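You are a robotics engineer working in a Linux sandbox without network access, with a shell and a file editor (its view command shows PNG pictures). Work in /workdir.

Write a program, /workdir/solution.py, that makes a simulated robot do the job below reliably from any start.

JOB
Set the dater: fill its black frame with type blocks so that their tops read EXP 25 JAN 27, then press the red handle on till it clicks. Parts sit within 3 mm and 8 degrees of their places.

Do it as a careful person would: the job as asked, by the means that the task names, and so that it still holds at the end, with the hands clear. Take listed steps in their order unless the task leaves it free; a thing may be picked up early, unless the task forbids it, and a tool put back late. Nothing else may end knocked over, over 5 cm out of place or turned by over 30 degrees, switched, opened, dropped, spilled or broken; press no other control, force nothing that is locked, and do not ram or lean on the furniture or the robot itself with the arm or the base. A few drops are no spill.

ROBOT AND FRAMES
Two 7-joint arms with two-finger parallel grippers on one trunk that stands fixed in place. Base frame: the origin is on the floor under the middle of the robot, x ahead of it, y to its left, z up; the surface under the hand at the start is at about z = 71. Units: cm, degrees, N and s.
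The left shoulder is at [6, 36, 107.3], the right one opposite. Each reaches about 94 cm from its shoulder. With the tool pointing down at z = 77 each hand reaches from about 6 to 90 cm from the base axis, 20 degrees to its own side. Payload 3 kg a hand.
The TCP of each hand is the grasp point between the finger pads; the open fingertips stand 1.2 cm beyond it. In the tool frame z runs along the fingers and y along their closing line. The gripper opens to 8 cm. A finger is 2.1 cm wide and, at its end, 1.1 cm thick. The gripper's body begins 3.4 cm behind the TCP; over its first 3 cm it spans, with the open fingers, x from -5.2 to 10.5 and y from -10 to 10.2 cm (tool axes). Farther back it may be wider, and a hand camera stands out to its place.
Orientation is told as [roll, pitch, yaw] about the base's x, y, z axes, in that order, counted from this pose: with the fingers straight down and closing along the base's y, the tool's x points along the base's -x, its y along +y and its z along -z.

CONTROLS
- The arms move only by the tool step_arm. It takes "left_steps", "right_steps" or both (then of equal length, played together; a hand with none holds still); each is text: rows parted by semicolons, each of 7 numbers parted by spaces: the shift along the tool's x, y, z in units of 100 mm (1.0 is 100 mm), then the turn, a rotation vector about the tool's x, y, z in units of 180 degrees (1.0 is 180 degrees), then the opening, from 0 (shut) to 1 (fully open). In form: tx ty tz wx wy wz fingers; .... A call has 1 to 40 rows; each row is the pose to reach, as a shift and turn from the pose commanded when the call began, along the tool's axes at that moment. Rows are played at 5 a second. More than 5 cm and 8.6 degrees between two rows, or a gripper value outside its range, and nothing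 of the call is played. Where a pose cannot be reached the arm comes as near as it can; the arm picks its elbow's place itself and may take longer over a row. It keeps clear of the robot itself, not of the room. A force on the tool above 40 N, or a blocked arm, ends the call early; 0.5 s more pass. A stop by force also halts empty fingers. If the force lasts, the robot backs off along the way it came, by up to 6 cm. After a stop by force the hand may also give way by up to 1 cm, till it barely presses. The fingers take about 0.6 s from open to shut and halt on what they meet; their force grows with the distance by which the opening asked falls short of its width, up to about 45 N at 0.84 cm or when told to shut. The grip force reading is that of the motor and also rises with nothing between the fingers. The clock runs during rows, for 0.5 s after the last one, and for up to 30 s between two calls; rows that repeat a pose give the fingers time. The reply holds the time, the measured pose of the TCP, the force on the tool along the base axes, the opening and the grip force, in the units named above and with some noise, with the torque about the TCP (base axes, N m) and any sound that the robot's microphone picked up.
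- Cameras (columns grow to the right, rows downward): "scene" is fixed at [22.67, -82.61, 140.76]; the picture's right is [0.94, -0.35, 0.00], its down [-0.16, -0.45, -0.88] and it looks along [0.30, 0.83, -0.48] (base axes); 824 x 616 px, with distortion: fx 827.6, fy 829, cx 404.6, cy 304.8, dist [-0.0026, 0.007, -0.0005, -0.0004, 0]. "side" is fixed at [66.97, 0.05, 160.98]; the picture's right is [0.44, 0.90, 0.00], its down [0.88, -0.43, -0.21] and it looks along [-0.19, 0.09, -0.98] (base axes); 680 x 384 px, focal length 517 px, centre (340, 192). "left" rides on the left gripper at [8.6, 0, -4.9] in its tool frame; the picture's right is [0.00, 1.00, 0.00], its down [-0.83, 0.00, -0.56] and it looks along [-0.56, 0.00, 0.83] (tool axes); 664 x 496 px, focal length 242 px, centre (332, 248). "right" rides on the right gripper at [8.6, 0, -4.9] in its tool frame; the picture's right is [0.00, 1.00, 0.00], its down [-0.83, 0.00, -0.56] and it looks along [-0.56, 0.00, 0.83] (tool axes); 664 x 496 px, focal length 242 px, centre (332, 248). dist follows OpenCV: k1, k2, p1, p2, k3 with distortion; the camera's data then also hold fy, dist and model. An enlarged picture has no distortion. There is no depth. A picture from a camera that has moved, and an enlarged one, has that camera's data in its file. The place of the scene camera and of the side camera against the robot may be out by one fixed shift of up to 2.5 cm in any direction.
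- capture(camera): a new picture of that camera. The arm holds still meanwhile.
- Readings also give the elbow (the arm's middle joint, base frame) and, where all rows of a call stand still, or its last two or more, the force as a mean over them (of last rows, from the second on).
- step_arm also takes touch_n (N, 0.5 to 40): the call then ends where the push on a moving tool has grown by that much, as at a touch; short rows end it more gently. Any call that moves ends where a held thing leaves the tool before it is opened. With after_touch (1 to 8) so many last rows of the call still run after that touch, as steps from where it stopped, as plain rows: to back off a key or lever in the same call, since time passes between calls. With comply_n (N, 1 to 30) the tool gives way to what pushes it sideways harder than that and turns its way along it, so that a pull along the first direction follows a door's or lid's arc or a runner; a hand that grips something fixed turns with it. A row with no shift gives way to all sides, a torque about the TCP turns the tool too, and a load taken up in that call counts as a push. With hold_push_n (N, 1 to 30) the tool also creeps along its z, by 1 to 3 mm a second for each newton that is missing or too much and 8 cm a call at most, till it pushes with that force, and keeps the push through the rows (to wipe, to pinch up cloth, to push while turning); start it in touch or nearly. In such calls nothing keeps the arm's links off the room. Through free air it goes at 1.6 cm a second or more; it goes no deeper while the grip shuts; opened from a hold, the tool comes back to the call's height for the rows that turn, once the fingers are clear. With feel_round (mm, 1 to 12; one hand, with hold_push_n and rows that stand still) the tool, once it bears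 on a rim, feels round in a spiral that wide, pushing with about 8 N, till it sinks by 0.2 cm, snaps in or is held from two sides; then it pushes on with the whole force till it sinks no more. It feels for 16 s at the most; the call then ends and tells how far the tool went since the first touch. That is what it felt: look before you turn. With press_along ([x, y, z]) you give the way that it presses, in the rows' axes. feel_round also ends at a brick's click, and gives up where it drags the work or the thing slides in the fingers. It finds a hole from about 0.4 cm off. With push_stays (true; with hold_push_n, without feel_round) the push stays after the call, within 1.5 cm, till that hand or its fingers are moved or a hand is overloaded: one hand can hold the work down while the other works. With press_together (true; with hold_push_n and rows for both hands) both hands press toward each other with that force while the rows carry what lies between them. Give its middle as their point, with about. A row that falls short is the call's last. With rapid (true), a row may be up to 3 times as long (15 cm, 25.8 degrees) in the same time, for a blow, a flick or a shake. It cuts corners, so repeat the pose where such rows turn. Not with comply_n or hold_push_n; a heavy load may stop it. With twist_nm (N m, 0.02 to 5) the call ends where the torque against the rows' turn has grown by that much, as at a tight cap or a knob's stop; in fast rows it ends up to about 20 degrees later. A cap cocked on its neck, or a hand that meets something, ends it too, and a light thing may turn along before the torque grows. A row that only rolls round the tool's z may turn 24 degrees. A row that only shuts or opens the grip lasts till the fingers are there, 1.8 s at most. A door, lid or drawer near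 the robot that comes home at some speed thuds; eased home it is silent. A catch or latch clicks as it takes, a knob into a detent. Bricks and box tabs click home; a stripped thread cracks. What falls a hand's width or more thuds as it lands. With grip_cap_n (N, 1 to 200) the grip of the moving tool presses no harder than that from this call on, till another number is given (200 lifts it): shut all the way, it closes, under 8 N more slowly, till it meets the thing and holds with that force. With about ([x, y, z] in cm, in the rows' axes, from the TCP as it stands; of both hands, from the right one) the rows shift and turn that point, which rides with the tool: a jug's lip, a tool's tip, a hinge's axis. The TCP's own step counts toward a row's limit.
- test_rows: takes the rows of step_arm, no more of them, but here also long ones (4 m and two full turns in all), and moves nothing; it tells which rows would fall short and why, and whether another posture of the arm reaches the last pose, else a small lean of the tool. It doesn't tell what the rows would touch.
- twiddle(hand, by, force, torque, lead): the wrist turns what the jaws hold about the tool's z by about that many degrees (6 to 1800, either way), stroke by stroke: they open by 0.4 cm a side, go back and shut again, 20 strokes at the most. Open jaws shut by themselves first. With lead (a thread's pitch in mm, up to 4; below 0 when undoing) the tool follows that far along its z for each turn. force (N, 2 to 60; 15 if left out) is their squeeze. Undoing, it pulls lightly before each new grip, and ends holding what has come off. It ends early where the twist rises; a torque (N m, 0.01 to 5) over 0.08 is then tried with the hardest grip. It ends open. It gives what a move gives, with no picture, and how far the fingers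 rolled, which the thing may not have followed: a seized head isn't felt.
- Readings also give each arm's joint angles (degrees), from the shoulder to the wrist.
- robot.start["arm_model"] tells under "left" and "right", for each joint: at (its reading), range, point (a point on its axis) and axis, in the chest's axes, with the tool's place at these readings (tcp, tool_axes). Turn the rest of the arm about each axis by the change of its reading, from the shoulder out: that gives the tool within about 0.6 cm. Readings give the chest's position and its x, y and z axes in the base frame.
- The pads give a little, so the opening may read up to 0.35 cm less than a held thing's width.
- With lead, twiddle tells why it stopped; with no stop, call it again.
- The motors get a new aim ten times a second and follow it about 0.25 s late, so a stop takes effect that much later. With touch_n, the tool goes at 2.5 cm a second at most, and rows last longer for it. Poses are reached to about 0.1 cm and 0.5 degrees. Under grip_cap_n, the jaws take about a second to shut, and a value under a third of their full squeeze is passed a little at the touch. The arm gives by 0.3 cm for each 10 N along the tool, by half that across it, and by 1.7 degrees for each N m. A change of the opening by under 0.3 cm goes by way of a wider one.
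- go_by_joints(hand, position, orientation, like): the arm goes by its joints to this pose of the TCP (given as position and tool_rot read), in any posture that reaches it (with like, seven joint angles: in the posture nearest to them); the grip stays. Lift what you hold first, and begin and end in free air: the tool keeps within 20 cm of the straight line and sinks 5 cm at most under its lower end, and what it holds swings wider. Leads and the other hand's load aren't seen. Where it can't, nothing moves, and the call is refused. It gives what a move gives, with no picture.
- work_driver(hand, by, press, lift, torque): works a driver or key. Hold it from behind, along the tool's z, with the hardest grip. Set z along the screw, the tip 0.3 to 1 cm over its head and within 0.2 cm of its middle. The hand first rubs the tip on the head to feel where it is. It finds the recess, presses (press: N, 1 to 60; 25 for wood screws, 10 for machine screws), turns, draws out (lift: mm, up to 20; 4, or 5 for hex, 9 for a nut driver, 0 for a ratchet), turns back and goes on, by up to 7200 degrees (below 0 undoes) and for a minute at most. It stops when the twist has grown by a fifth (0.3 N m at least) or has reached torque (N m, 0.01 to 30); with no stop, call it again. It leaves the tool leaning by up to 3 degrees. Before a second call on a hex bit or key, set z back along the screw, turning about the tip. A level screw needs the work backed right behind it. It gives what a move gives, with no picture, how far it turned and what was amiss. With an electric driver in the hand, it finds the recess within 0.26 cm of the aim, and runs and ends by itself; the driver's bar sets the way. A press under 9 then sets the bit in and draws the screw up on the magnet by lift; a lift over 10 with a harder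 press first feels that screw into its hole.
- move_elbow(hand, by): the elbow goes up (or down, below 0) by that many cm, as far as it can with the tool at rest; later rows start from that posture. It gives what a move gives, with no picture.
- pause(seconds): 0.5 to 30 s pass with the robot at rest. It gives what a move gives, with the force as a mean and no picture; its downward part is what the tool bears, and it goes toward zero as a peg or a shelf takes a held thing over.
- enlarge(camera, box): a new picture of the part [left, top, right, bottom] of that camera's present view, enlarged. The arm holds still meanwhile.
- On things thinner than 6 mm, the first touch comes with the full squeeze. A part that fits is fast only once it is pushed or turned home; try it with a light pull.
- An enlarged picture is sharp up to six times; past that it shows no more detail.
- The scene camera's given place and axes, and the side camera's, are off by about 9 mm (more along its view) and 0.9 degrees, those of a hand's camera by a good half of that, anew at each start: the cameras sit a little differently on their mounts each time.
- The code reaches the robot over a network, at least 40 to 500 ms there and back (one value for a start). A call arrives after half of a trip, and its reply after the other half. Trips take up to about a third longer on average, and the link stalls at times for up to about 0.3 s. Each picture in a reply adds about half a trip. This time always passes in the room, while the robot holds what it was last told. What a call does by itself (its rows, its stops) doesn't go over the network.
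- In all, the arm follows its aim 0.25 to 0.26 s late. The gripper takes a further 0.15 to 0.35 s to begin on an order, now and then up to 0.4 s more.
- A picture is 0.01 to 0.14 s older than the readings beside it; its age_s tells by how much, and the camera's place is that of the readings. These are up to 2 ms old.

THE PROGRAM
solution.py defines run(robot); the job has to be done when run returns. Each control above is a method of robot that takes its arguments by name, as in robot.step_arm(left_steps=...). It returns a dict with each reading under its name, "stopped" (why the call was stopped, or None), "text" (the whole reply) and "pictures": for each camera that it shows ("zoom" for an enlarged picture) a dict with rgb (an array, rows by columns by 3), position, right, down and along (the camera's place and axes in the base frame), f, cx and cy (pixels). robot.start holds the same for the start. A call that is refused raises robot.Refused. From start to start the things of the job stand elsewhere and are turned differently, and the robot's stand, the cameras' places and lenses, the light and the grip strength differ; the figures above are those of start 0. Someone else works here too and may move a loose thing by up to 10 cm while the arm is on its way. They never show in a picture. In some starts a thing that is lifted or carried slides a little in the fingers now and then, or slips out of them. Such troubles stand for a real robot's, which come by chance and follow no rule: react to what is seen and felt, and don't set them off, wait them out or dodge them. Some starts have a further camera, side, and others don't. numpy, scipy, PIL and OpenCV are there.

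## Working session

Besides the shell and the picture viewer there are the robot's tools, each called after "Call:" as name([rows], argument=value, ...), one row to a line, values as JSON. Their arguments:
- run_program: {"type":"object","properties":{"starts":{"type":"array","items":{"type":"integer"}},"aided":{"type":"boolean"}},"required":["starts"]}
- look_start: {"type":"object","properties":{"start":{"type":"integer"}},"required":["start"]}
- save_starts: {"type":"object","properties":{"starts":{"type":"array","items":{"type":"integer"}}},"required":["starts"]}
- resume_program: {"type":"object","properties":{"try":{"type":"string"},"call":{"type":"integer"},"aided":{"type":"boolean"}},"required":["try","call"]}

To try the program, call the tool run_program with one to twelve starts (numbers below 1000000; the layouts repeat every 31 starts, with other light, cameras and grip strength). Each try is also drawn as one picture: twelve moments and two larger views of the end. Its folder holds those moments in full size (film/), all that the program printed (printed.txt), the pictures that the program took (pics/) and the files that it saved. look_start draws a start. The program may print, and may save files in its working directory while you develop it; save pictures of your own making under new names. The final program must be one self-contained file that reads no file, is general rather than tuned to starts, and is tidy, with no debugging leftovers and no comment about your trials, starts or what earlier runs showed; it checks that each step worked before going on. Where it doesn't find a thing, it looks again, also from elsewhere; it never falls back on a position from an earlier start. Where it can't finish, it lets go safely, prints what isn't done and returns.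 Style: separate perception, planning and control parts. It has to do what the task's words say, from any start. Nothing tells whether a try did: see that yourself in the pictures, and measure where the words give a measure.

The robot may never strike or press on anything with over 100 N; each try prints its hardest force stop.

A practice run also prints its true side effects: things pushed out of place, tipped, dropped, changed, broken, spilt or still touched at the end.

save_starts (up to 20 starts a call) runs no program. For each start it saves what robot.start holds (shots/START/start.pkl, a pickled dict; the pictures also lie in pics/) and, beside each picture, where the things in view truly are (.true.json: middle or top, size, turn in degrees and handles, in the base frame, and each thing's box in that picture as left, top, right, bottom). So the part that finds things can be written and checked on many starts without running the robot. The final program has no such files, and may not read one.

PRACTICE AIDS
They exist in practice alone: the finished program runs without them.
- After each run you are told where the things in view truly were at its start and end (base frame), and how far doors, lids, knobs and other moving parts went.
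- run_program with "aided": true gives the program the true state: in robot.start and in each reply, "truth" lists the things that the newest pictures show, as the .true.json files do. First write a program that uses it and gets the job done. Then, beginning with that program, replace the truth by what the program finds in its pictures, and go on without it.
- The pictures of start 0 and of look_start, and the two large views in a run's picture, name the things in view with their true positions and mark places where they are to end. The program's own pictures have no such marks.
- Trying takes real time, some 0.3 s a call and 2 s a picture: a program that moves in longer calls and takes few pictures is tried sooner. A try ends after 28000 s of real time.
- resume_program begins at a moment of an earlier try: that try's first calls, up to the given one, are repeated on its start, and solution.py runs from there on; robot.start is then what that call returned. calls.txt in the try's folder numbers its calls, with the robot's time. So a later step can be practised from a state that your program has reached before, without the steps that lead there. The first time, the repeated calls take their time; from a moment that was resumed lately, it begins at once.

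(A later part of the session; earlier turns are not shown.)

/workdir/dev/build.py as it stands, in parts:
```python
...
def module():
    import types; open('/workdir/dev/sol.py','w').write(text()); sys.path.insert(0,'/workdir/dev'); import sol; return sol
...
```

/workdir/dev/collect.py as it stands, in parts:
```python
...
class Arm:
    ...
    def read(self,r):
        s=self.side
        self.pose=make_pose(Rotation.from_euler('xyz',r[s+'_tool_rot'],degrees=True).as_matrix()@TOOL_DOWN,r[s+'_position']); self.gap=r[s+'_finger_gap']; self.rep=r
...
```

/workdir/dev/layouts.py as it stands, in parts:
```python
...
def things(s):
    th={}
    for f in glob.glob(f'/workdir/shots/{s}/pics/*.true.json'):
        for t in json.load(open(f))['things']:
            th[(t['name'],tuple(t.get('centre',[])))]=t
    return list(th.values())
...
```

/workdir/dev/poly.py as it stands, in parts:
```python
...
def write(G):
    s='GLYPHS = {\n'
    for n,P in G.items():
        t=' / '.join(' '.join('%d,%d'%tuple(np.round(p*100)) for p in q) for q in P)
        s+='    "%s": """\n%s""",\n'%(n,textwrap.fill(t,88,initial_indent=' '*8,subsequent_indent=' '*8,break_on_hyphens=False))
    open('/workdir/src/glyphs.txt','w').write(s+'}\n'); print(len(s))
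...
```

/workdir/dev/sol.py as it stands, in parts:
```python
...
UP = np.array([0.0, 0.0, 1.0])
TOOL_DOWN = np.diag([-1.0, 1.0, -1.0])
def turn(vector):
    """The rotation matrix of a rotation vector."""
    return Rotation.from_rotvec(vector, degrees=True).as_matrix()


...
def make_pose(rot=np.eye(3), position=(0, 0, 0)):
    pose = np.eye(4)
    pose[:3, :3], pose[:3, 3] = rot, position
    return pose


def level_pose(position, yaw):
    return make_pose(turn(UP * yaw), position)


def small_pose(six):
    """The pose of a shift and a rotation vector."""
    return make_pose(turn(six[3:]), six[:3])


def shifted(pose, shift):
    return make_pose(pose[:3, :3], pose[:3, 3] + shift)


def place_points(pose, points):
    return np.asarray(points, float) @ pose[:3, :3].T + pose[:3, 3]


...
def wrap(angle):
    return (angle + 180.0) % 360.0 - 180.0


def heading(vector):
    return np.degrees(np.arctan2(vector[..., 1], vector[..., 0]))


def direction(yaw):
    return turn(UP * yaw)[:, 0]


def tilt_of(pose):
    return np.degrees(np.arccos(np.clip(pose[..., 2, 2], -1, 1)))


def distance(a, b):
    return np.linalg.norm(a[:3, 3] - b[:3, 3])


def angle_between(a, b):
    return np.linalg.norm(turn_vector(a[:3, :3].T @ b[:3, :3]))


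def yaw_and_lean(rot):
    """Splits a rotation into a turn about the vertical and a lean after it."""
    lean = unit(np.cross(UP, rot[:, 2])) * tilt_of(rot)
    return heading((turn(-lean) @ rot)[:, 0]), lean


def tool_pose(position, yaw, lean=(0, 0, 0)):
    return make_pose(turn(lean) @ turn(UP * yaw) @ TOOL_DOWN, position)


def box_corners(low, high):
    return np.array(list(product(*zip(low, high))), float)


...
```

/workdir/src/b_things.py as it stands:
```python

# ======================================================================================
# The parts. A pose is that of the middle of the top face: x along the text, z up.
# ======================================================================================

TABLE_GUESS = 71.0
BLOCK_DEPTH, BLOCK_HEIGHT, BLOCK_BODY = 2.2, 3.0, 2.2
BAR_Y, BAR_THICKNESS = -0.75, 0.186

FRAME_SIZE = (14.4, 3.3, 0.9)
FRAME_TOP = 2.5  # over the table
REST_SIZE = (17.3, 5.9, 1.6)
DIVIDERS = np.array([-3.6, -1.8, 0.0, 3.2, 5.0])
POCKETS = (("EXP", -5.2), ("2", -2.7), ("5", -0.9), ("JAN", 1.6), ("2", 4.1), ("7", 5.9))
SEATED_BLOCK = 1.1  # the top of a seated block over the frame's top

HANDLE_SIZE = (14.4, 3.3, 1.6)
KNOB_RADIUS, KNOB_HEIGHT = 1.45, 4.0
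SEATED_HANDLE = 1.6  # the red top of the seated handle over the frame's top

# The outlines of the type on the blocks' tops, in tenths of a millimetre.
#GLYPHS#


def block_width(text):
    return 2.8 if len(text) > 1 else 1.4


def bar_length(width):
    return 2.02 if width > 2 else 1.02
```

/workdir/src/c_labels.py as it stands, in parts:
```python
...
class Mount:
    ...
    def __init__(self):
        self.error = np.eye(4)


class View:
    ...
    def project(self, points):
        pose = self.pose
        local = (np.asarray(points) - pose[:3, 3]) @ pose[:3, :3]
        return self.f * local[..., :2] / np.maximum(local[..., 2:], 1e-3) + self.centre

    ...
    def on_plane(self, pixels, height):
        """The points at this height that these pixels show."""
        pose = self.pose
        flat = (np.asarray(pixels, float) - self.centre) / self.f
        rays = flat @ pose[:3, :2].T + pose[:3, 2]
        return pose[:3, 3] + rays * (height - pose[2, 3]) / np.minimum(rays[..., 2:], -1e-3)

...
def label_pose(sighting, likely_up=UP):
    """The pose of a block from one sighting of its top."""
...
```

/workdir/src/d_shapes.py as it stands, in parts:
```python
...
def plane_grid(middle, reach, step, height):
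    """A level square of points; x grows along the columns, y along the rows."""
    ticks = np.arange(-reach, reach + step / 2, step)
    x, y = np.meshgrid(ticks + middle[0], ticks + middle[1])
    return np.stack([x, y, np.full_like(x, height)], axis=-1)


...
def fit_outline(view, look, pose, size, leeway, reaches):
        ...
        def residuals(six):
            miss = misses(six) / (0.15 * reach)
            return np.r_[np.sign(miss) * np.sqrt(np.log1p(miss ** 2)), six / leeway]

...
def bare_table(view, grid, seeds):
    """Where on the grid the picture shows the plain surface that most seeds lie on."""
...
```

View /workdir/dev/t1.png

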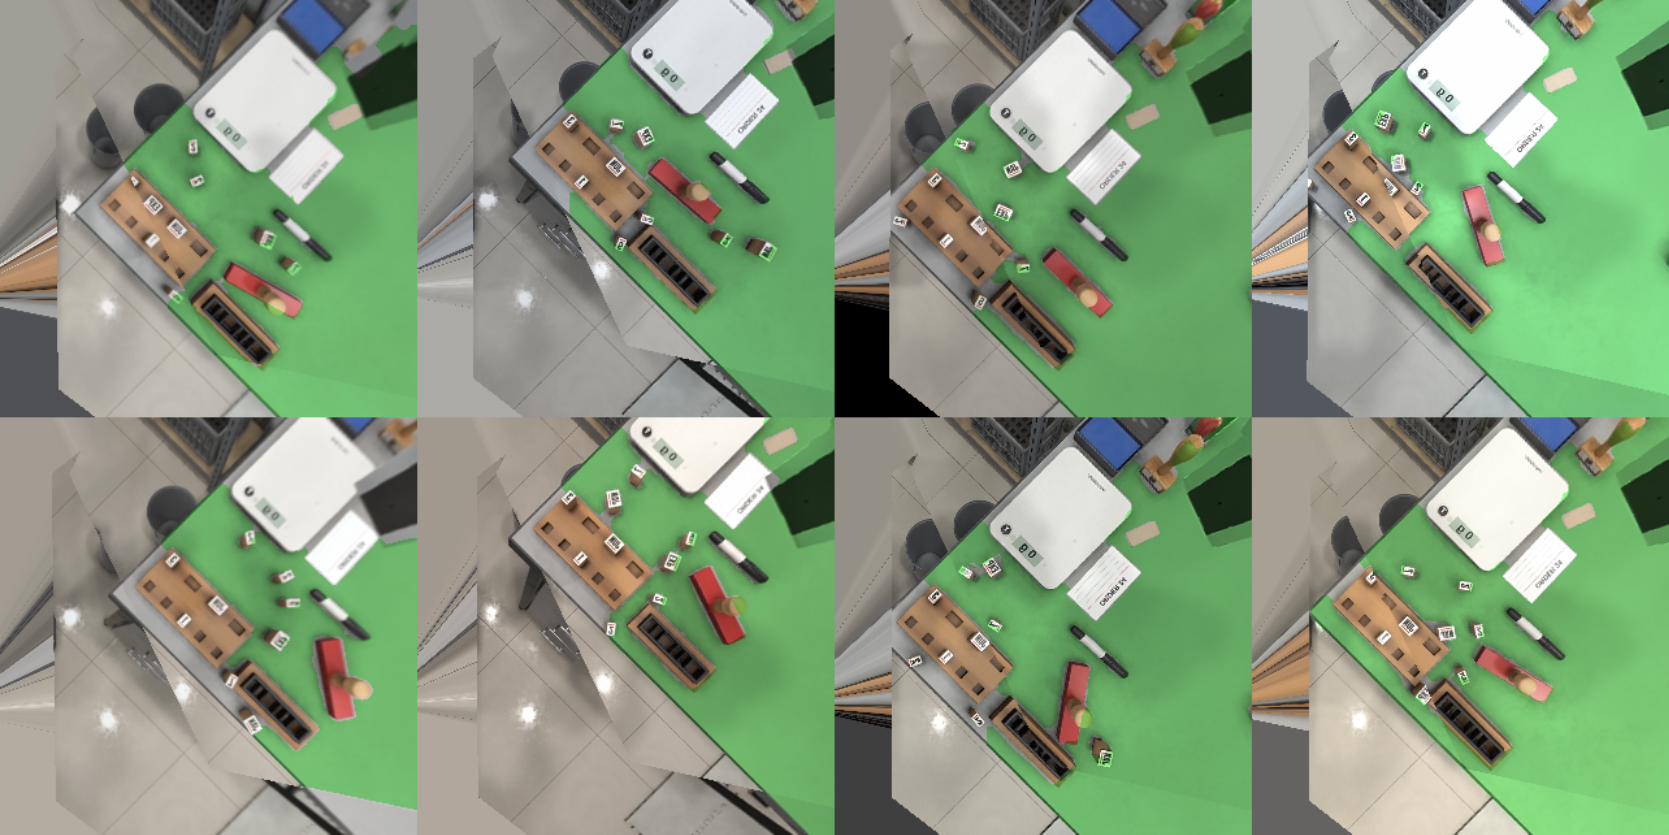

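```bash
cd /workdir; sed -i 's/FRAME_SIZE = (14.4, 3.3, 0.9)/FRAME_SIZE = (14.44, 3.41, 0.9)/; s/HANDLE_SIZE = (14.4, 3.3, 1.6)/HANDLE_SIZE = (14.47, 3.33, 1.6)/' src/b_things.py; sed -i 's/miss = misses(six) \/ (0.15 \* reach)/miss = misses(six) \/ (0.02 + 0.15 * reach)/' src/d_shapes.py; python3 dev/t_shapes.py | grep frame
cat >> src/b_things.py <<'E'

HANDLE = "handle"


@dataclass(eq=False)
class Part:
    """A type block, named by its text, or the handle, where it is believed to be."""

    name: str
    pose: np.ndarray
    resolution: float = 0.0  # of the picture that the pose comes from
    seated: bool = False

    def solids(self):
        """The corners of the boxes that it is made of, in its own axes."""
        if self.name == HANDLE:
            radius = KNOB_RADIUS
            return [slab(HANDLE_SIZE),
                    box_corners((-radius, -radius, 0), (radius, radius, KNOB_HEIGHT))]
        width = block_width(self.name)
        return [slab((width, BLOCK_DEPTH, BLOCK_BODY)),
                slab((width - 0.4, BLOCK_DEPTH - 0.6, BLOCK_HEIGHT))]

    def corners(self):
        return np.vstack(self.solids())


def slab(size):
    """The corners of a box that hangs from the middle of its top face."""
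    return box_corners((-size[0] / 2, -size[1] / 2, -size[2]), (size[0] / 2, size[1] / 2, 0))

E
cat > src/e_scene.py <<'E'

# ---- What is known of the scene ------------------------------------------------------

WORK_MIDDLE, WORK_REACH, FLOOR_CELL = (65.0, 0.0), 45.0, 0.25


def calibrate(mount, sightings):
    """Finds how the camera sits from blocks seen in several poses; returns those blocks."""
    groups = []
    for sighting in sorted(sightings, key=lambda each: -each.resolution):
        pose = label_pose(sighting)
        for part, members in groups:
            if part.name == sighting.text and distance(part.pose, pose) < 2.5:
                members.append(sighting)
                break
        else:
            groups.append((Part(sighting.text, pose, sighting.resolution), [sighting]))
    groups = [(part, members) for part, members in groups
              if any(angle_between(each.view.told, members[0].view.told) > 15 for each in members)]

    def residuals(values):
        mount.error = small_pose(values[:6])
        misses = [values[:6] / 0.6]
        for (part, members), six in zip(groups, values[6:].reshape(-1, 6)):
            pose = part.pose @ small_pose(six)
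            misses.extend(each.residuals(pose) for each in members)
        return np.concatenate(misses)

    values = np.zeros(6 + 6 * len(groups))
    for loss, scale in (("soft_l1", 10.0), ("cauchy", 2.5)):
        fit = least_squares(residuals, values, loss=loss, f_scale=scale, x_scale="jac", max_nfev=40)
        values = fit.x
    mount.error = small_pose(values[:6])
    mount.doubt = np.sqrt(np.diag(np.linalg.pinv(fit.jac.T @ fit.jac))[:3].sum())
    for (part, _), six in zip(groups, values[6:].reshape(-1, 6)):
        part.pose = part.pose @ small_pose(six)
    return [part for part, _ in groups]


class Scene:
    """The table, the frame and the parts, as they were last seen."""

    def __init__(self):
        self.table = TABLE_GUESS
        self.frame = None
        self.handle = None
        self.blocks = []
        self.bare = np.zeros(self.floor_grid().shape[:2], bool)

    def floor_grid(self):
        return plane_grid(WORK_MIDDLE, WORK_REACH, FLOOR_CELL, self.table)

    def parts(self):
        return self.blocks + ([self.handle] if self.handle else [])

    def forget(self, part):
        if part is self.handle:
            self.handle = None
        self.blocks = [block for block in self.blocks if block is not part]

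    def note_blocks(self, sightings):
        """Takes in the sightings of one picture and returns the blocks they belong to."""
        seen = []
        for sighting in sightings:
            pose = label_pose(sighting)
            if tilt_of(pose) < 30 and sighting.resolution < 25:
                height = np.clip(pose[2, 3] - self.table, BLOCK_HEIGHT, BLOCK_HEIGHT + 0.6)
                pixel = sighting.view.project(pose[:3, 3])
                pose[:3, 3] = sighting.view.on_plane(pixel, self.table + height)
            alike = [block for block in self.blocks if block.name == sighting.text
                     and block not in seen and distance(block.pose, pose) < 2.0]
            block = min(alike, key=lambda each: distance(each.pose, pose), default=None)
            if block is None:
                block = Part(sighting.text, pose)
                self.blocks.append(block)
            if sighting.resolution > min(0.7 * block.resolution, 25):
                block.pose, block.resolution = pose, sighting.resolution
            seen.append(block)
        return seen

    def note_bare_table(self, views):
        grid = self.floor_grid()
        seeds = np.zeros_like(self.bare)
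        for pose in [part.pose for part in self.parts()] + [self.frame]:
            seeds |= np.linalg.norm(grid[..., :2] - pose[:2, 3], axis=-1) < 6
        self.bare = np.any([bare_table(view, grid, seeds) for view in views], axis=0)

    def seat(self, pocket=None):
        """The pose that the block of this pocket is to end in, or else the handle."""
        if pocket is None:
            return self.frame @ make_pose(position=(0, 0, SEATED_HANDLE))
        return self.frame @ make_pose(position=(POCKETS[pocket][1], 0, SEATED_BLOCK))

    def block_in(self, pocket):
        """The right block for this pocket, if it sits in it."""
        seat = self.seat(pocket)
        return next((block for block in self.blocks if block.name == POCKETS[pocket][0]
                     and distance(block.pose, seat) < 0.28
                     and angle_between(block.pose, seat) < 8), None)

E
sed -i 's/^        self.error = np.eye(4)/        self.error = np.eye(4)\n        self.doubt = np.inf  # in cm/' src/c_labels.py
cat > src/f_plan.py <<'E'

# ======================================================================================
# Planning
# ======================================================================================

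HAND_LENGTH, WRIST_OFFSET, ARM_SPAN, WRIST_PLAY = 20.7, 8.8, 71.9, 150.0
CAMERA_PLACE = np.array([8.6, 0.0, -4.9])
FINGER_TIP, PAD_MIDDLE, PAD_HALF = 1.2, 0.3, 0.9
LOW_CLUTTER = 1.9  # over the table, wherever it isn't bare
TRAVEL_HEIGHT = 6.5  # over the table, of the lowest point that is carried
NEVER = 1000.0


def lattice(*axes):
    return np.array(list(product(*axes)), float)


FINGER_POINTS = np.vstack([
    lattice(np.linspace(-1.05, 1.05, 5), np.linspace(0, thickness, 4), [z])
    for z, thickness in ((FINGER_TIP, 1.3), (0.3, 1.4), (-0.6, 1.5), (-1.5, 2.1), (-2.3, 2.6))])
BODY_POINTS = np.vstack([
    lattice(np.linspace(-2.1, 2.1, 4), np.linspace(-10.3, 10.3, 18), [-3.4]),
    lattice([-2.7, 2.7], np.linspace(-10.3, 10.3, 12), [-8.0]),
    lattice([-5.4, -4.2, -3.1], [-1.4, 0, 1.4], [-4.6, -8.4]),
    lattice([9.8], [-1.4, 0, 1.4], [-5.1]),
    lattice([7.7, 11.2], [-1.4, 0, 1.4], [-6.5])])


def gripper_points(opening):
    finger = FINGER_POINTS + [0, opening / 2, 0]
    return np.vstack([finger, finger * [1, -1, 1], BODY_POINTS])


@dataclass(eq=False)
class Reach:
    """Which tool poses an arm can take. The methods take a pose or a stack of them."""

    shoulder: np.ndarray
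    middle_roll: float  # the wrist's roll in the middle of its range

    def stretch_and_roll(self, tools):
        axis, back = tools[..., :3, 2], -tools[..., :3, 0]
        line = tools[..., :3, 3] - HAND_LENGTH * axis - self.shoulder
        along = np.sum(line * axis, axis=-1)
        across = line - along[..., None] * axis
        stretch = np.hypot(along, np.linalg.norm(across, axis=-1) - WRIST_OFFSET)
        roll = np.arctan2(np.sum(np.cross(back, across) * axis, -1), np.sum(back * across, -1))
        return stretch, wrap(np.degrees(roll) - self.middle_roll)

    def cost(self, tools):
        stretch, roll = self.stretch_and_roll(tools)
        spare, play = ARM_SPAN - stretch, WRIST_PLAY - np.abs(roll)
        return (0.6 * np.clip(2.0 - spare, 0, 2) + 0.04 * np.clip(25 - play, 0, 25)
                + NEVER * ((spare < 0.4) | (play < 0)))

    def unwound(self, tool):
        """Yaw and lean of the tool, the yaw counted the way the wrist can turn."""
        yaw, lean = yaw_and_lean(tool[:3, :3] @ TOOL_DOWN)
        near = (heading(tool[:3, 3] - self.shoulder) + self.middle_roll
                + self.stretch_and_roll(tool)[1])
        return near + wrap(yaw - near), lean

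    def line(self, start, goal, step):
        """Poses from start to goal, at most a step and 8 degrees apart."""
        (yaw, lean), (end_yaw, end_lean) = self.unwound(start), self.unwound(goal)
        angle = abs(end_yaw - yaw) + np.linalg.norm(end_lean - lean)
        count = int(np.ceil(max(distance(start, goal) / step, angle / min(8, 4 * step), 1)))
        return [tool_pose(start[:3, 3] + t * (goal[:3, 3] - start[:3, 3]),
                          yaw + t * (end_yaw - yaw), lean + t * (end_lean - lean))
                for t in np.arange(1, count + 1) / count]

    def route(self, start, goal, points, floor, step):
        """Poses that go up, over and towards the goal, with the points above the floor."""
        top = raised(start, points, floor)
        rise = self.line(start, top, min(step, 2.0)) if distance(start, top) > 0.1 else []
        over = self.line(top, raised(goal, points, floor), step)
        return rise + [raised(pose, points, floor) for pose in over]


def raised(tool, points, floor):
    """The pose, lifted as far as it takes to have these points of the tool over the floor."""
    return shifted(tool, UP * max(0.0, floor - place_points(tool, points)[:, 2].min()))


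def lean_of(tools):
    return 180 - tilt_of(tools)


class Obstacles:
    """Height maps of everything on the table but one part."""

    CELL = 0.1
    MARGINS = ((0.1, NEVER), (0.3, 2.5), (0.6, 0.7))  # each with the cost of not keeping it

    def __init__(self, scene, without=None):
        self.table = scene.table
        self.corner = np.array(WORK_MIDDLE) - WORK_REACH
        size = int(2 * WORK_REACH / self.CELL) + 1
        rest = slab(REST_SIZE) - UP * FRAME_SIZE[2]
        solids = [place_points(scene.frame, corners) for corners in (slab(FRAME_SIZE), rest)]
        solids += [place_points(part.pose, corners) for part in scene.parts()
                   if part is not without for corners in part.solids()]
        heights = np.full((size, size), scene.table, np.float32)
        for corners in sorted(solids, key=lambda each: each[:, 2].max()):
            cv2.fillConvexPoly(heights, self.footprint(corners), float(corners[:, 2].max()))
        self.maps = [cv2.dilate(heights, self.disc(margin)) + margin for margin, _ in self.MARGINS]

        clutter = cv2.resize(np.uint8(~scene.bare), (size, size), interpolation=cv2.INTER_NEAREST)
        if without is not None:
            cv2.fillConvexPoly(clutter, self.footprint(place_points(without.pose,
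                                                                    without.corners())), 0)
        self.clutter = cv2.morphologyEx(clutter, cv2.MORPH_OPEN, self.disc(0.6)) > 0
        self.room = self.CELL * ndimage.distance_transform_edt(
            ~self.clutter & (heights < scene.table + 0.1))

    def disc(self, radius):
        return cv2.getStructuringElement(cv2.MORPH_ELLIPSE, (2 * round(radius / self.CELL) + 1,) * 2)

    def footprint(self, corners):
        return cv2.convexHull(np.int32(np.round((corners[:, :2] - self.corner) / self.CELL)))

    def cells(self, points):
        index = np.int32((points[..., :2] - self.corner) / self.CELL + 0.5)
        index = np.clip(index, 0, len(self.clutter) - 1)
        return index[..., 1], index[..., 0]

    def cost(self, tools, openings):
        """How close the open gripper comes to things, for each pose of a stack."""
        costs = np.zeros(len(tools))
        for opening in np.unique(openings):
            chosen = openings == opening
            points = (gripper_points(opening) @ tools[chosen, :3, :3].transpose(0, 2, 1)
                      + tools[chosen, None, :3, 3])
            cells, z = self.cells(points), points[..., 2]
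            depth = np.max((self.table + LOW_CLUTTER - z) * self.clutter[cells], axis=1)
            costs[chosen] = 2.0 * (depth > 0.02) + 12.0 * np.clip(depth - 0.7, 0, None)
            for heights, (_, cost) in zip(self.maps, self.MARGINS):
                costs[chosen] += cost * np.any(z < heights[cells], axis=1)
        return costs


@dataclass
class Grasps:
    """Tool poses in a part's axes, each with the width gripped, an opening and costs."""

    tools: np.ndarray
    widths: np.ndarray
    openings: np.ndarray
    costs: np.ndarray
    fitting_costs: np.ndarray  # added when the part is to go straight into its seat


def block_grasps(width):
    """Grips on two opposite sides of the body, with the tool swung about its closing line."""
    pad = lattice(np.linspace(-0.8, 0.8, 9), [0], PAD_MIDDLE + np.linspace(-0.8, 0.8, 9))
    for quarter, swing in product(range(4), range(-180, 180, 5)):
        side, gripped = (BLOCK_DEPTH, width) if quarter % 2 else (width, BLOCK_DEPTH)
        rot = turn((0, swing, 0)) @ TOOL_DOWN
        upright = abs(swing) < 25
        for x, z in product(np.arange(-4, 5) * 0.3, (0.15, -0.2, -0.5, -0.8, -1.1, -1.5)):
            spots = pad @ rot.T + (x, 0, z)
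            touch = spots[(np.abs(spots[:, 0]) < side / 2) & (np.abs(spots[:, 2] + 1.1) < 1.1)]
            area = len(touch) / len(pad) * (2 * PAD_HALF) ** 2
            if area < 1.1 or (upright and (abs(x) > 0.65 or z < -0.3)):
                continue
            cost = 1.2 * max(0, 2.0 - area) + 0.8 * abs(touch[:, 0].mean()) + 0.3 * abs(x) * upright
            cost += 0.8 * (z > 0)
            fitting = 6.0 * (quarter % 2) + 6.0 * (swing != 0) + 0.1 * abs(swing)
            fitting += NEVER * (not -20 <= swing <= 0 or z < -0.3)
            for twist in (0, 18, -18) if abs(swing) <= 45 and x == 0 else (0,):
                tool = level_pose((0, 0, 0), 90 * quarter + twist) @ make_pose(rot, (x, 0, z))
                span = gripped + side * np.sin(np.radians(abs(twist)))
                for slack, extra in ((1.2, 0.0), (0.6, 1.0)):
                    yield (tool, gripped, round(span + slack, 1), cost + extra + 3.0 * (twist != 0),
                           fitting + NEVER * (twist != 0))


def handle_grasps():
    """Grips on the round knob; best with the fingers closing along the handle."""
    for yaw, swing in product(range(0, 360, 15), range(-45, 50, 5)):
        rot = turn(UP * yaw) @ turn((0, swing, 0)) @ TOOL_DOWN
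        tool = make_pose(rot, UP * (KNOB_HEIGHT - 1.1) - rot[:, 2] * PAD_MIDDLE)
        askew = abs(yaw % 180 - 90)
        fitting = 0.04 * askew + 0.15 * abs(swing) + NEVER * (askew > 45 or abs(swing) > 35)
        for slack, extra in ((1.8, 0.0), (0.8, 1.0)):
            yield tool, 2 * KNOB_RADIUS, 2 * KNOB_RADIUS + slack, extra, fitting


@lru_cache(None)
def grasps_of(name):
    rows = handle_grasps() if name == HANDLE else block_grasps(block_width(name))
    return Grasps(*map(np.array, zip(*rows)))


@dataclass
class Transfer:
    """One pick and place: into the seat, or onto the table as a step towards it."""

    cost: float
    reach: Reach
    grasp: np.ndarray
    width: float
    opening: float
    goal: np.ndarray
    final: bool


class Planner:
    """Finds ways to get one part into its seat, the best first."""

    STOPOVER = 7.0

    def __init__(self, scene, part, seat, fitter, helper):
        self.scene, self.part, self.seat = scene, part, seat
        self.fitter, self.helper = fitter, helper
        self.obstacles = Obstacles(scene, without=part)
        self.grasps = grasps_of(part.name)
        ends = (0, 180) if part.name == HANDLE else (0,)
        self.seats = [seat @ level_pose((0, 0, 0), yaw) for yaw in ends]
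        self.seat_costs = [self.cost_in_seat(each) for each in self.seats]

    def cost_at(self, reach, tools, openings, costs):
        """Adds to the costs what it takes to hold these tool poses."""
        lean = lean_of(tools)
        costs = costs + reach.cost(tools) + 0.04 * lean + NEVER * (lean > 58)
        fine = costs < NEVER
        costs[fine] += self.obstacles.cost(tools[fine], openings[fine])
        return costs

    def cost_in_seat(self, seat):
        tools = seat @ self.grasps.tools
        costs = self.grasps.fitting_costs + self.fitter.cost(tools)
        tips = (tools[:, 2, :3] @ FINGER_POINTS.T).min(axis=1) + tools[:, 2, 3]
        tools[:, 2, 3] += np.clip(self.scene.frame[2, 3] + 0.7 - tips, 0, None)
        return self.cost_at(self.fitter, tools, self.grasps.widths + 0.8, costs)

    def transfer(self, cost, reach, index, goal, final):
        grasps = self.grasps
        return Transfer(cost, reach, grasps.tools[index], grasps.widths[index],
                        grasps.openings[index], goal, final)

    def direct(self, pose):
        """Transfers from this pose straight into the seat."""
        found = []
        for seat, seat_costs in zip(self.seats, self.seat_costs):
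            costs = self.cost_at(self.fitter, pose @ self.grasps.tools, self.grasps.openings,
                                 self.grasps.costs + seat_costs)
            found += [self.transfer(costs[i], self.fitter, i, seat, True)
                      for i in np.argsort(costs)[:3] if costs[i] < NEVER]
        return sorted(found, key=lambda each: each.cost)

    def resting_poses(self, rot, source):
        """Free places on the table for the part, lying that way up, and their costs."""
        turns = np.array([level_pose((0, 0, 0), yaw) @ make_pose(rot) for yaw in range(0, 360, 20)])
        spots = plane_grid(WORK_MIDDLE, WORK_REACH - 5, 1.5, self.scene.table).reshape(-1, 3)
        away = np.linalg.norm(spots[:, :2] - self.fitter.shoulder[:2], axis=1)
        room = self.obstacles.room[self.obstacles.cells(spots)]
        costs = (0.04 * np.linalg.norm(spots - source, axis=1) + 0.8 * np.clip(4.5 - room, 0, None)
                 + 0.04 * np.linalg.norm(spots - self.seat[:3, 3], axis=1)
                 + 0.15 * np.clip(away - 72, 0, None) + NEVER * (room < 2.2))
        best = [i for i in np.argsort(costs)[:90] if costs[i] < NEVER]
        poses = np.tile(turns, (len(best), 1, 1))
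        poses[:, :3, 3] = np.repeat(spots[best], len(turns), axis=0)
        poses[:, 2, 3] -= (self.part.corners() @ rot[2]).min()
        outline = np.vstack([t * self.part.corners() for t in (0.3, 0.6, 1.0)])
        points = outline @ poses[:, :3, :3].transpose(0, 2, 1) + poses[:, None, :3, 3]
        gap = self.obstacles.room[self.obstacles.cells(points)].min(axis=1, initial=np.inf)
        costs = np.repeat(costs[best], len(turns)) + 1.5 * np.clip(1.5 - gap, 0, None)
        return poses[gap > 0.6], costs[gap > 0.6]

    def by_stopover(self, pose, rot, onward):
        """Transfers onto the table, that way up, to places from which there is a way on."""
        rests, rest_costs = self.resting_poses(rot, pose[:3, 3])
        leans = lean_of(make_pose(rot) @ self.grasps.tools)
        options = []
        for reach, extra in ((self.fitter, 0.0), (self.helper, 2.5)):
            costs = self.cost_at(reach, pose @ self.grasps.tools, self.grasps.openings,
                                 self.grasps.costs + extra + NEVER * (leans > 58))
            kinds = {}
            for i in np.argsort(costs + 0.04 * leans)[:np.count_nonzero(costs < NEVER)]:
                kinds.setdefault(tuple(np.round(self.grasps.tools[i, :3, :3], 2).ravel()), i)
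            for i in list(kinds.values())[:10]:
                totals = self.cost_at(reach, rests @ self.grasps.tools[i],
                                      np.full(len(rests), self.grasps.openings[i]),
                                      rest_costs + costs[i] + self.STOPOVER)
                totals += [0.004 * angle_between(pose, rest) for rest in rests]
                options += [self.transfer(totals[j], reach, i, rests[j], False)
                            for j in np.argsort(totals)[:40] if totals[j] < NEVER]
        found, tried = [], []
        for option in sorted(options, key=lambda each: each.cost):
            if len(found) == 6 or len(tried) == 30:
                break
            if all(distance(option.goal, goal) > 2.5 or angle_between(option.goal, goal) > 30
                   for goal in tried):
                tried.append(option.goal)
                for following in onward(option.goal)[:1]:
                    option.cost += following.cost
                    found.append(option)
        return sorted(found, key=lambda each: each.cost)

    def by_standing_up(self, pose):
        return self.by_stopover(pose, np.eye(3), self.direct)

    def transfers(self):
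        pose = self.part.pose
        found = self.direct(pose)
        if not found or found[0].cost > self.STOPOVER:
            found += self.by_standing_up(pose)
        return sorted(found, key=lambda each: each.cost)


def viewpoints(reach, target, floor, slant, span, near, avoid=(), facing=None, lean=0):
    """Tool poses from which the camera sees a point, the best first.

    The camera should look at it from about that far off the vertical and that far away, with
    the tool leaning about that much, close to the pose near, not along a direction to avoid,
    and onto a face that looks the given way.
    """
    trials = lattice(range(0, 360, 15), (-20, 0, 15, 30, 42), (-18, 0, 18), (0, 12, 22, 32, 42),
                     (span, 1.3 * span, 1.7 * span, 2.3 * span))
    yaw, pitch, roll, off_axis, away = trials.T
    rots = Rotation.from_euler("ZYX", np.c_[yaw, -pitch, roll], degrees=True).as_matrix() @ TOOL_DOWN
    sight = np.c_[-np.sin(np.radians(off_axis)), 0 * away, np.cos(np.radians(off_axis))]
    rays = np.einsum("nij,nj->ni", rots, sight)
    tools = np.tile(np.eye(4), (len(rots), 1, 1))
    tools[:, :3, :3] = rots
    tools[:, :3, 3] = target - rays * away[:, None] - rots @ CAMERA_PLACE
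    lowest = (rots[:, 2] @ gripper_points(5.0).T).min(axis=1) + tools[:, 2, 3]
    turned = np.abs(reach.stretch_and_roll(tools)[1] - reach.stretch_and_roll(near)[1])
    costs = (reach.cost(tools) + NEVER * (lowest < floor) + 5 * (away / span - 1) + 0.01 * turned
             + 0.12 * np.abs(np.degrees(np.arccos(-rays[:, 2])) - slant)
             + 0.06 * np.abs(lean_of(tools) - lean))
    if facing is not None:
        oblique = np.degrees(np.arccos(np.clip(-rays @ facing, -1, 1)))
        costs += 0.3 * np.clip(np.abs(oblique - 38) - 15, 0, None)
    for ray in avoid:
        costs += 12 * np.exp(-np.sum((rays - ray) ** 2, axis=1) / 0.55 ** 2)
    return [tools[i] for i in np.argsort(costs)[:40:4] if costs[i] < NEVER]

E
cat > dev/t_plan.py <<'E'
import sys,pickle,time; sys.path.insert(0,'/workdir/dev'); import build; S=build.module(); import numpy as np, cv2, layouts
np.set_printoptions(precision=1,suppress=True)
N={'exp':'EXP','two':'2','five':'5','jan':'JAN','seven':'7','one':'1','jun':'JUN','three':'3'}
L=S.Reach(np.array([6,36,107.3]),-45); R=S.Reach(np.array([6,-36,107.3]),45)
def scene(s):
    th=layouts.things(s); sc=S.Scene(); g=sc.floor_grid()
    f=[t for t in th if t['name']=='dater frame']; sc.frame=S.level_pose([*(f[0]['centre'][:2] if f else (62.6,21.6)),73.5],-135)
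    d=np.array(sc.frame[:2,3])-[69.6,21.6]; q=g[...,:2]-d
    def rect(c,size,yaw): return (np.abs((q-c)@S.turn(S.UP*yaw)[:2,:2])<np.array(size)/2).all(-1)
    e=(q-[41.8,1.0])@S.turn(S.UP*45)[:2,:2]; sc.bare=(e[...,0]>0)&(e[...,1]<0)
    for c,size,yaw in (((75,-19.8),(17.5,22.5),-135),((83.8,-8.1),(13,8),-47),((83.2,5.6),(13,2.2),45),((55.3,3.0),(22,11.5),45)): sc.bare&=~rect(c,size,yaw)
    for t in th:
        if 'block' in t['name']: sc.blocks.append(S.Part(N[t['name'].split()[0]],S.level_pose(np.array(t['centre'])+[0,0,1.5],t['yaw'])))
        if t['name']=='dater handle': sc.handle=S.Part(S.HANDLE,S.level_pose([*t['centre'][:2],72.6],t['yaw']))
    return sc
def say(p,part): return '%s%s%s %.1f/%d'%(part.name,'' if p.final else '*','' if p.reach is L else 'R',p.cost,S.lean_of(part.pose@p.grasp))
if __name__=='__main__':
  for s in map(int,sys.argv[1:]):
    sc=scene(s); out=[]; t0=time.time()
    for k in (1,2,4,5,0,3,None):
        c=[b for b in sc.parts() if b.name==(S.HANDLE if k is None else S.POCKETS[k][0]) and not b.seated]
        if not c: continue
        b=c[0]
        for it in range(3):
            P=S.Planner(sc,b,sc.seat(k),L,R).transfers()
            if not P: out.append('%s NONE %s'%(b.name,b.pose[:2,3])); b.seated=True; break
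            out.append(say(P[0],b)); b.pose=P[0].goal
            if P[0].final: b.seated=True; break
    print(s,'%.0fs'%(time.time()-t0),' | '.join(out))
E
python3 dev/t_plan.py $(seq 0 23)
```

```text
   frame [ 0.04 -0.02  2.45  0.05][ 0.04 -0.02  2.44  0.05] 1.0   handle 0.69 (array([  0.31,  -0.03,   1.41, 179.82]), np.float64(0.9))
   frame [-0.02 -0.04  2.49 -0.01][-0.02 -0.04  2.49 -0.01] 1.0   handle 0.61 (array([   0.06,   -0.04,    1.61, -179.92]), np.float64(0.3))
   frame [-0.   -0.05  2.49  0.  ][-0.   -0.05  2.49  0.  ] 1.0   handle 0.65 (array([   0.01,   -0.05,    1.63, -179.57]), np.float64(0.5))
   frame [-0.02  0.02  2.49  0.02][-0.02  0.02  2.49  0.01] 1.0   handle 0.60 (array([ 0.03,  0.  ,  1.62, -0.13]), np.float64(0.1))
   frame [ 0.05 -0.02  2.46 -0.05][ 0.05 -0.02  2.46 -0.05] 1.0   handle 0.61 (array([  0.01,  -0.02,   1.61, 179.74]), np.float64(0.9))
   frame [ 0.03 -0.    2.44 -0.22][-0.   -0.01  2.35 -0.21] 0.6   handle 0.63 (array([0.01, 0.01, 1.63, 0.44]), np.float64(0.3))
   frame [0.   0.01 2.47 0.07][0.   0.01 2.46 0.07] 1.0   handle 0.63 (array([ -0.04,  -0.04,   1.65, 179.82]), np.float64(0.3))
   frame [0.01 0.03 2.47 0.01][0.01 0.03 2.47 0.01] 1.0   handle 0.67 (array([ 0.18, -0.05,  1.5 , -0.73]), np.float64(1.0))
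0 7s 2 0.0/0 | 5 2.2/0 | 2 0.0/0 | 7 0.9/0 | EXP 0.0/0 | JAN 0.0/0 | handle 0.0/0
1 11s 2 2.2/0 | 5 2.2/0 | 2 0.5/0 | 7 2.9/0 | EXP* 10.0/9 | EXP 0.1/0 | JAN* 12.6/20 | JAN 1.7/0 | handle 1.8/4
2 7s 2 10.4/20 | 5 2.2/0 | 2 2.2/0 | 7 1.8/0 | EXP 0.8/0 | JAN NONE [89.1  7.2] | handle 1.4/5
3 6s 2 1.5/0 | 5 9.2/4 | 2 0.0/0 | 7 3.2/0 | EXP 1.0/0 | JAN 0.0/0 | handle 0.0/0
4 1s 2 0.0/0 | 5 0.7/0 | 2 0.0/0 | 7 0.7/0 | EXP 3.8/0 | JAN 0.0/0 | handle 0.0/0
5 1s 2 0.0/0 | 5 0.7/0 | 2 0.0/0 | 7 0.7/0 | EXP 0.0/0 | JAN 1.0/0 | handle 0.0/0
6 1s 2 0.0/0 | 5 0.7/0 | 2 1.5/0 | 7 2.2/0 | EXP 0.0/0 | JAN 1.0/0 | handle 0.0/0
7 1s 2 1.5/0 | 5 2.2/0 | 2 1.5/0 | 7 0.7/0 | EXP 1.0/0 | JAN 0.0/0 | handle 0.0/0
8 4s 2 10.4/10 | 5 2.2/0 | 2 0.0/0 | 7 2.2/0 | EXP 0.0/0 | JAN 1.0/0 | handle 0.0/0
9 1s 2 1.5/0 | 5 2.2/0 | 2 1.5/0 | 7 0.7/0 | EXP 0.0/0 | JAN 1.0/0 | handle 0.0/0
10 24s 2 16.7/20 | 5* 19.9/25 | 5 8.5/4 | 2 10.4/19 | 7 2.9/0 | EXP 0.6/0 | JAN 3.8/0 | handle 7.5/30
11 26s 2 0.0/0 | 5*R 20.2/0 | 5 8.2/5 | 2 1.5/0 | 7*R 20.7/0 | 7 8.2/5 | EXP 13.2/15 | JAN 11.6/15 | handle 6.3/25
12 13s 2* 12.1/30 | 2 0.0/0 | 5 2.2/0 | 2 11.4/15 | 7 3.9/0 | EXP 0.0/0 | JAN 7.6/4 | handle 2.6/9
13 1s 2 0.4/0 | 5 2.9/0 | 2 0.2/0 | 7 0.7/0 | EXP 0.0/0 | JAN 0.0/0 | handle 0.2/0
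14 1s 2 0.7/0 | 5 0.7/0 | 2 0.0/0 | 7 0.7/0 | EXP 0.0/0 | JAN 5.2/0 | handle 0.0/0
15 1s 2 1.9/0 | 5 0.7/0 | 2 1.5/0 | 7 0.7/0 | EXP 0.0/0 | JAN 0.0/0 | handle 0.0/0
16 4s 2 0.0/0 | 5* 10.4/0 | 5 0.7/0 | 2 1.5/0 | 7 2.1/0 | EXP 0.0/0 | JAN 0.0/0 | handle 0.0/0
17 1s 2 0.7/0 | 5 0.7/0 | 2 0.0/0 | 7 0.7/0 | EXP 0.0/0 | JAN 1.0/0 | handle 0.0/0
18 1s 2 0.0/0 | 5 2.9/0 | 2 1.5/0 | 7 2.2/0 | EXP 0.0/0 | JAN 1.7/0 | handle 0.0/0
19 1s 2 2.5/0 | 5 0.7/0 | 2 0.0/0 | 7 3.8/0 | EXP 0.0/0 | JAN 1.7/0 | handle 0.0/0
20 1s 2 0.0/0 | 5 0.7/0 | 2 0.0/0 | 7 0.7/0 | EXP 1.7/0 | JAN 1.0/0 | handle 0.0/0
21 4s 2 1.2/0 | 5 0.7/0 | 2 0.0/0 | 7 2.2/0 | EXP* 8.7/9 | EXP 0.0/0 | JAN 1.7/0 | handle 0.0/0
22 1s 2 0.0/0 | 5 0.7/0 | 2 0.0/0 | 7 2.2/0 | EXP 0.0/0 | JAN 0.8/0 | handle 4.1/15
23 1s 2 0.2/0 | 5 2.2/0 | 2 1.5/0 | 7 0.7/0 | EXP 1.0/0 | JAN 2.7/0 | handle 0.0/0
```

```bash
cd /workdir; python3 - <<'E'
s=open('src/f_plan.py').read()
s=s.replace('''            for twist in (0, 18, -18) if abs(swing) <= 45 and x == 0 else (0,):
''','''            askew = swing % 10 == 0 and abs(swing) <= 50 and x * swing <= 0 and z > -0.6
            for twist in (0, 15, -15, 30, -30, 42, -42) if askew else (0,):
''').replace('''                span = gripped + side * np.sin(np.radians(abs(twist)))
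                for slack, extra in ((1.2, 0.0), (0.6, 1.0)):
                    yield (tool, gripped, round(span + slack, 1), cost + extra + 3.0 * (twist != 0),
                           fitting + NEVER * (twist != 0))
''','''                span = np.abs(direction(twist)[:2]) @ (gripped, side)
                for slack, extra in ((1.2, 0.0), (0.6, 1.0)):
                    yield (tool, gripped, round(span + slack, 1), cost + extra + 0.15 * abs(twist),
                           fitting + NEVER * (twist != 0))
''').replace("(spare < 0.4)","(spare < 0.25)")
i=s.index("    def by_stopover"); j=s.index("def viewpoints")
s=s[:i]+'''    def pick_costs(self, reach, pose, rot):
        """The cost of each grasp at this pose, if the part is to be put down that way up."""
        tools = make_pose(rot, -UP * (self.part.corners() @ rot[2]).min()) @ self.grasps.tools
        lowest = (tools[:, 2, :3] @ gripper_points(4.0).T).min(axis=1) + tools[:, 2, 3]
        costs = self.grasps.costs + NEVER * ((lean_of(tools) > 58) | (lowest < 0.12))
        return self.cost_at(reach, pose @ self.grasps.tools, self.grasps.openings,
                            costs + 2.5 * (reach is self.helper) + 1.0 * (lowest < 0.3))

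    def by_stopover(self, rot, onward):
        """Transfers onto the table, that way up, to places from which there is a way on."""
        pose = self.part.pose
        rests, rest_costs = self.resting_poses(rot, pose[:3, 3])
        rest_costs += 0.15 * (3 - np.sum(rests[:, :3, :3] * pose[:3, :3], axis=(1, 2)))
        options = []
        for reach in (self.fitter, self.helper):
            costs = self.pick_costs(reach, pose, rot)
            kinds = {}
            for i in np.argsort(costs)[:np.count_nonzero(costs < NEVER)]:
                kinds.setdefault(tuple(np.round(self.grasps.tools[i, :3, :3], 2).ravel()), i)
            for i in list(kinds.values())[:8]:
                totals = self.cost_at(reach, rests @ self.grasps.tools[i],
                                      np.full(len(rests), self.grasps.openings[i]),
                                      rest_costs + costs[i] + self.STOPOVER)
                options += [self.transfer(totals[j], reach, i, rests[j], False)
                            for j in np.argsort(totals)[:150] if totals[j] < NEVER]
        found, onward_costs = [], {}
        for option in sorted(options, key=lambda each: each.cost):
            key = option.goal.tobytes()
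            if key not in onward_costs and len(onward_costs) < 80:
                onward_costs[key] = onward(option.goal)
            option.cost += onward_costs.get(key, NEVER)
            found += [option] if option.cost < NEVER else []
        return found

    def cost_of_fitting(self, pose):
        return min([each.cost for each in self.direct(pose)], default=NEVER)

    def cost_of_standing_up(self, pose):
        return self.STOPOVER + self.pick_costs(self.fitter, pose, np.eye(3)).min()

    def transfers(self):
        """Straight into the seat, else by way of a free place, else laid to be stood up."""
        found = self.direct(self.part.pose)
        if not found or found[0].cost > self.STOPOVER:
            found += self.by_stopover(np.eye(3), self.cost_of_fitting)
        if tilt_of(self.part.pose) > 45 and all(each.cost > 3 * self.STOPOVER for each in found):
            sides = [turn(90 * direction(yaw)) for yaw in range(0, 360, 90)]
            rot = max(sides, key=lambda each: each[2] @ self.part.pose[2, :3])
            found += self.by_stopover(rot, self.cost_of_standing_up)
        return sorted(found, key=lambda each: each.cost)


'''+s[j:]
s=s.replace('''        found = []
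        for seat, seat_costs in zip(self.seats, self.seat_costs):
            costs = self.cost_at(self.fitter, pose @ self.grasps.tools, self.grasps.openings,
                                 self.grasps.costs + seat_costs)
            found += [self.transfer(costs[i], self.fitter, i, seat, True)
                      for i in np.argsort(costs)[:3] if costs[i] < NEVER]
''','''        found = []
        for seat, seat_costs in zip(self.seats, self.seat_costs):
            fit = np.flatnonzero(seat_costs < NEVER)
            costs = self.cost_at(self.fitter, pose @ self.grasps.tools[fit],
                                 self.grasps.openings[fit], (self.grasps.costs + seat_costs)[fit])
            found += [self.transfer(cost, self.fitter, index, seat, True)
                      for index, cost in zip(fit, costs) if cost < NEVER]
''')
open('src/f_plan.py','w').write(s)
E
python3 dev/t_plan.py 1 2 10 11 12 16
cat > dev/t_lie.py <<'E'
import sys; sys.path.insert(0,'/workdir/dev'); from t_plan import *
rng=np.random.default_rng(int(sys.argv[1])); print(len(S.grasps_of('2').costs),len(S.grasps_of('EXP').costs))
for trial in range(14):
    s=rng.integers(24); sc=scene(s); k=rng.integers(6); c=[b for b in sc.blocks if b.name==S.POCKETS[k][0]]
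    if not c: continue
    b=c[0]; side=rng.integers(4); rot=S.turn(S.UP*rng.uniform(0,360))@S.turn(90*S.direction(90*side))
    p=b.pose[:3,3]*[1,1,0]+rot[:,2]*1.5+[0,0,71-(b.corners()@rot[2]).min()]; b.pose=S.make_pose(rot,p); out=[]; t0=time.time()
    for it in range(4):
        P=S.Planner(sc,b,sc.seat(k),L,R).transfers()
        if not P: out.append('NONE'); break
        out.append(say(P[0],b)+'>%d'%S.lean_of(P[0].goal@P[0].grasp)+' t%d'%S.tilt_of(P[0].goal)); b.pose=P[0].goal
        if P[0].final: break
    print(s,side,p,'%.0fs'%(time.time()-t0),' | '.join(out))
E
python3 dev/t_lie.py 0
```

```text
1 12s 2 2.2/0 | 5 2.2/0 | 2 0.5/0 | 7 2.9/0 | EXP* 9.7/9 | EXP 0.0/0 | JAN* 11.0/20 | JAN 0.0/0 | handle 1.8/4
2 3s 2 10.4/20 | 5 2.2/0 | 2 2.2/0 | 7 1.8/0 | EXP 0.8/0 | JAN* 21.6/50 | JAN 2.1/0 | handle 1.4/5
10 7s 2*R 13.4/0 | 2 1.0/0 | 5* 13.4/25 | 5 1.5/0 | 2 10.4/19 | 7 2.9/0 | EXP 0.6/0 | JAN 3.8/0 | handle 7.5/30
11 7s 2 0.0/0 | 5*R 13.7/0 | 5 1.5/0 | 2 1.5/0 | 7*R 13.9/0 | 7 1.2/0 | EXP 11.5/9 | JAN 11.1/9 | handle 6.3/25
12 5s 2* 12.0/30 | 2 0.0/0 | 5 2.2/0 | 2 11.4/15 | 7 3.9/0 | EXP 0.0/0 | JAN 7.6/4 | handle 2.6/9
16 3s 2 0.0/0 | 5* 10.4/0 | 5 0.7/0 | 2 1.5/0 | 7 2.1/0 | EXP 0.0/0 | JAN 0.0/0 | handle 0.0/0
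22388 28336
20 2 [61.5  2.4 72.1] 11s JAN* 21.4/0>0 t89 | JAN* 13.5/35>55 t0 | JAN 0.0/0>0 t0
6 0 [58.1 -5.4 72.1] 1s EXP* 18.3/35>54 t0 | EXP 0.0/0>0 t0
15 2 [57.5 -0.5 72.1] 3s 7* 13.1/35>54 t0 | 7 0.0/0>0 t0
14 2 [55.1 16.8 72.1] 1s NONE
6 2 [72.8 12.2 72.1] 1s 2* 13.3/35>55 t0 | 2 0.0/0>0 t0
0 0 [73.3  5.3 72.1] 1s JAN* 14.1/54>35 t0 | JAN 0.0/0>0 t0
20 0 [64.9 -6.1 72.1] 1s 2* 16.8/54>35 t0 | 2 0.0/0>0 t0
20 1 [55.4 12.9 72.4] 1s EXP* 16.3/35>54 t0 | EXP 0.0/0>0 t0
9 0 [ 49.6 -15.3  72.1] 1s EXP* 20.9/35>55 t0 | EXP 0.0/0>0 t0
2 2 [90.1  6.1 72.1] 0s NONE
18 1 [66.2  9.5 71.7] 5s NONE
23 2 [52.2  1.8 72.1] 5s 5* 22.6/9>10 t89 | 5* 14.6/54>35 t0 | 5 0.1/0>0 t0
20 2 [64.2 -6.5 72.1] 1s 2*R 18.1/54>35 t0 | 2 0.0/0>0 t0
9 2 [53.7 -9.9 72.1] 1s JAN*R 19.0/35>54 t0 | JAN 0.0/0>0 t0
```

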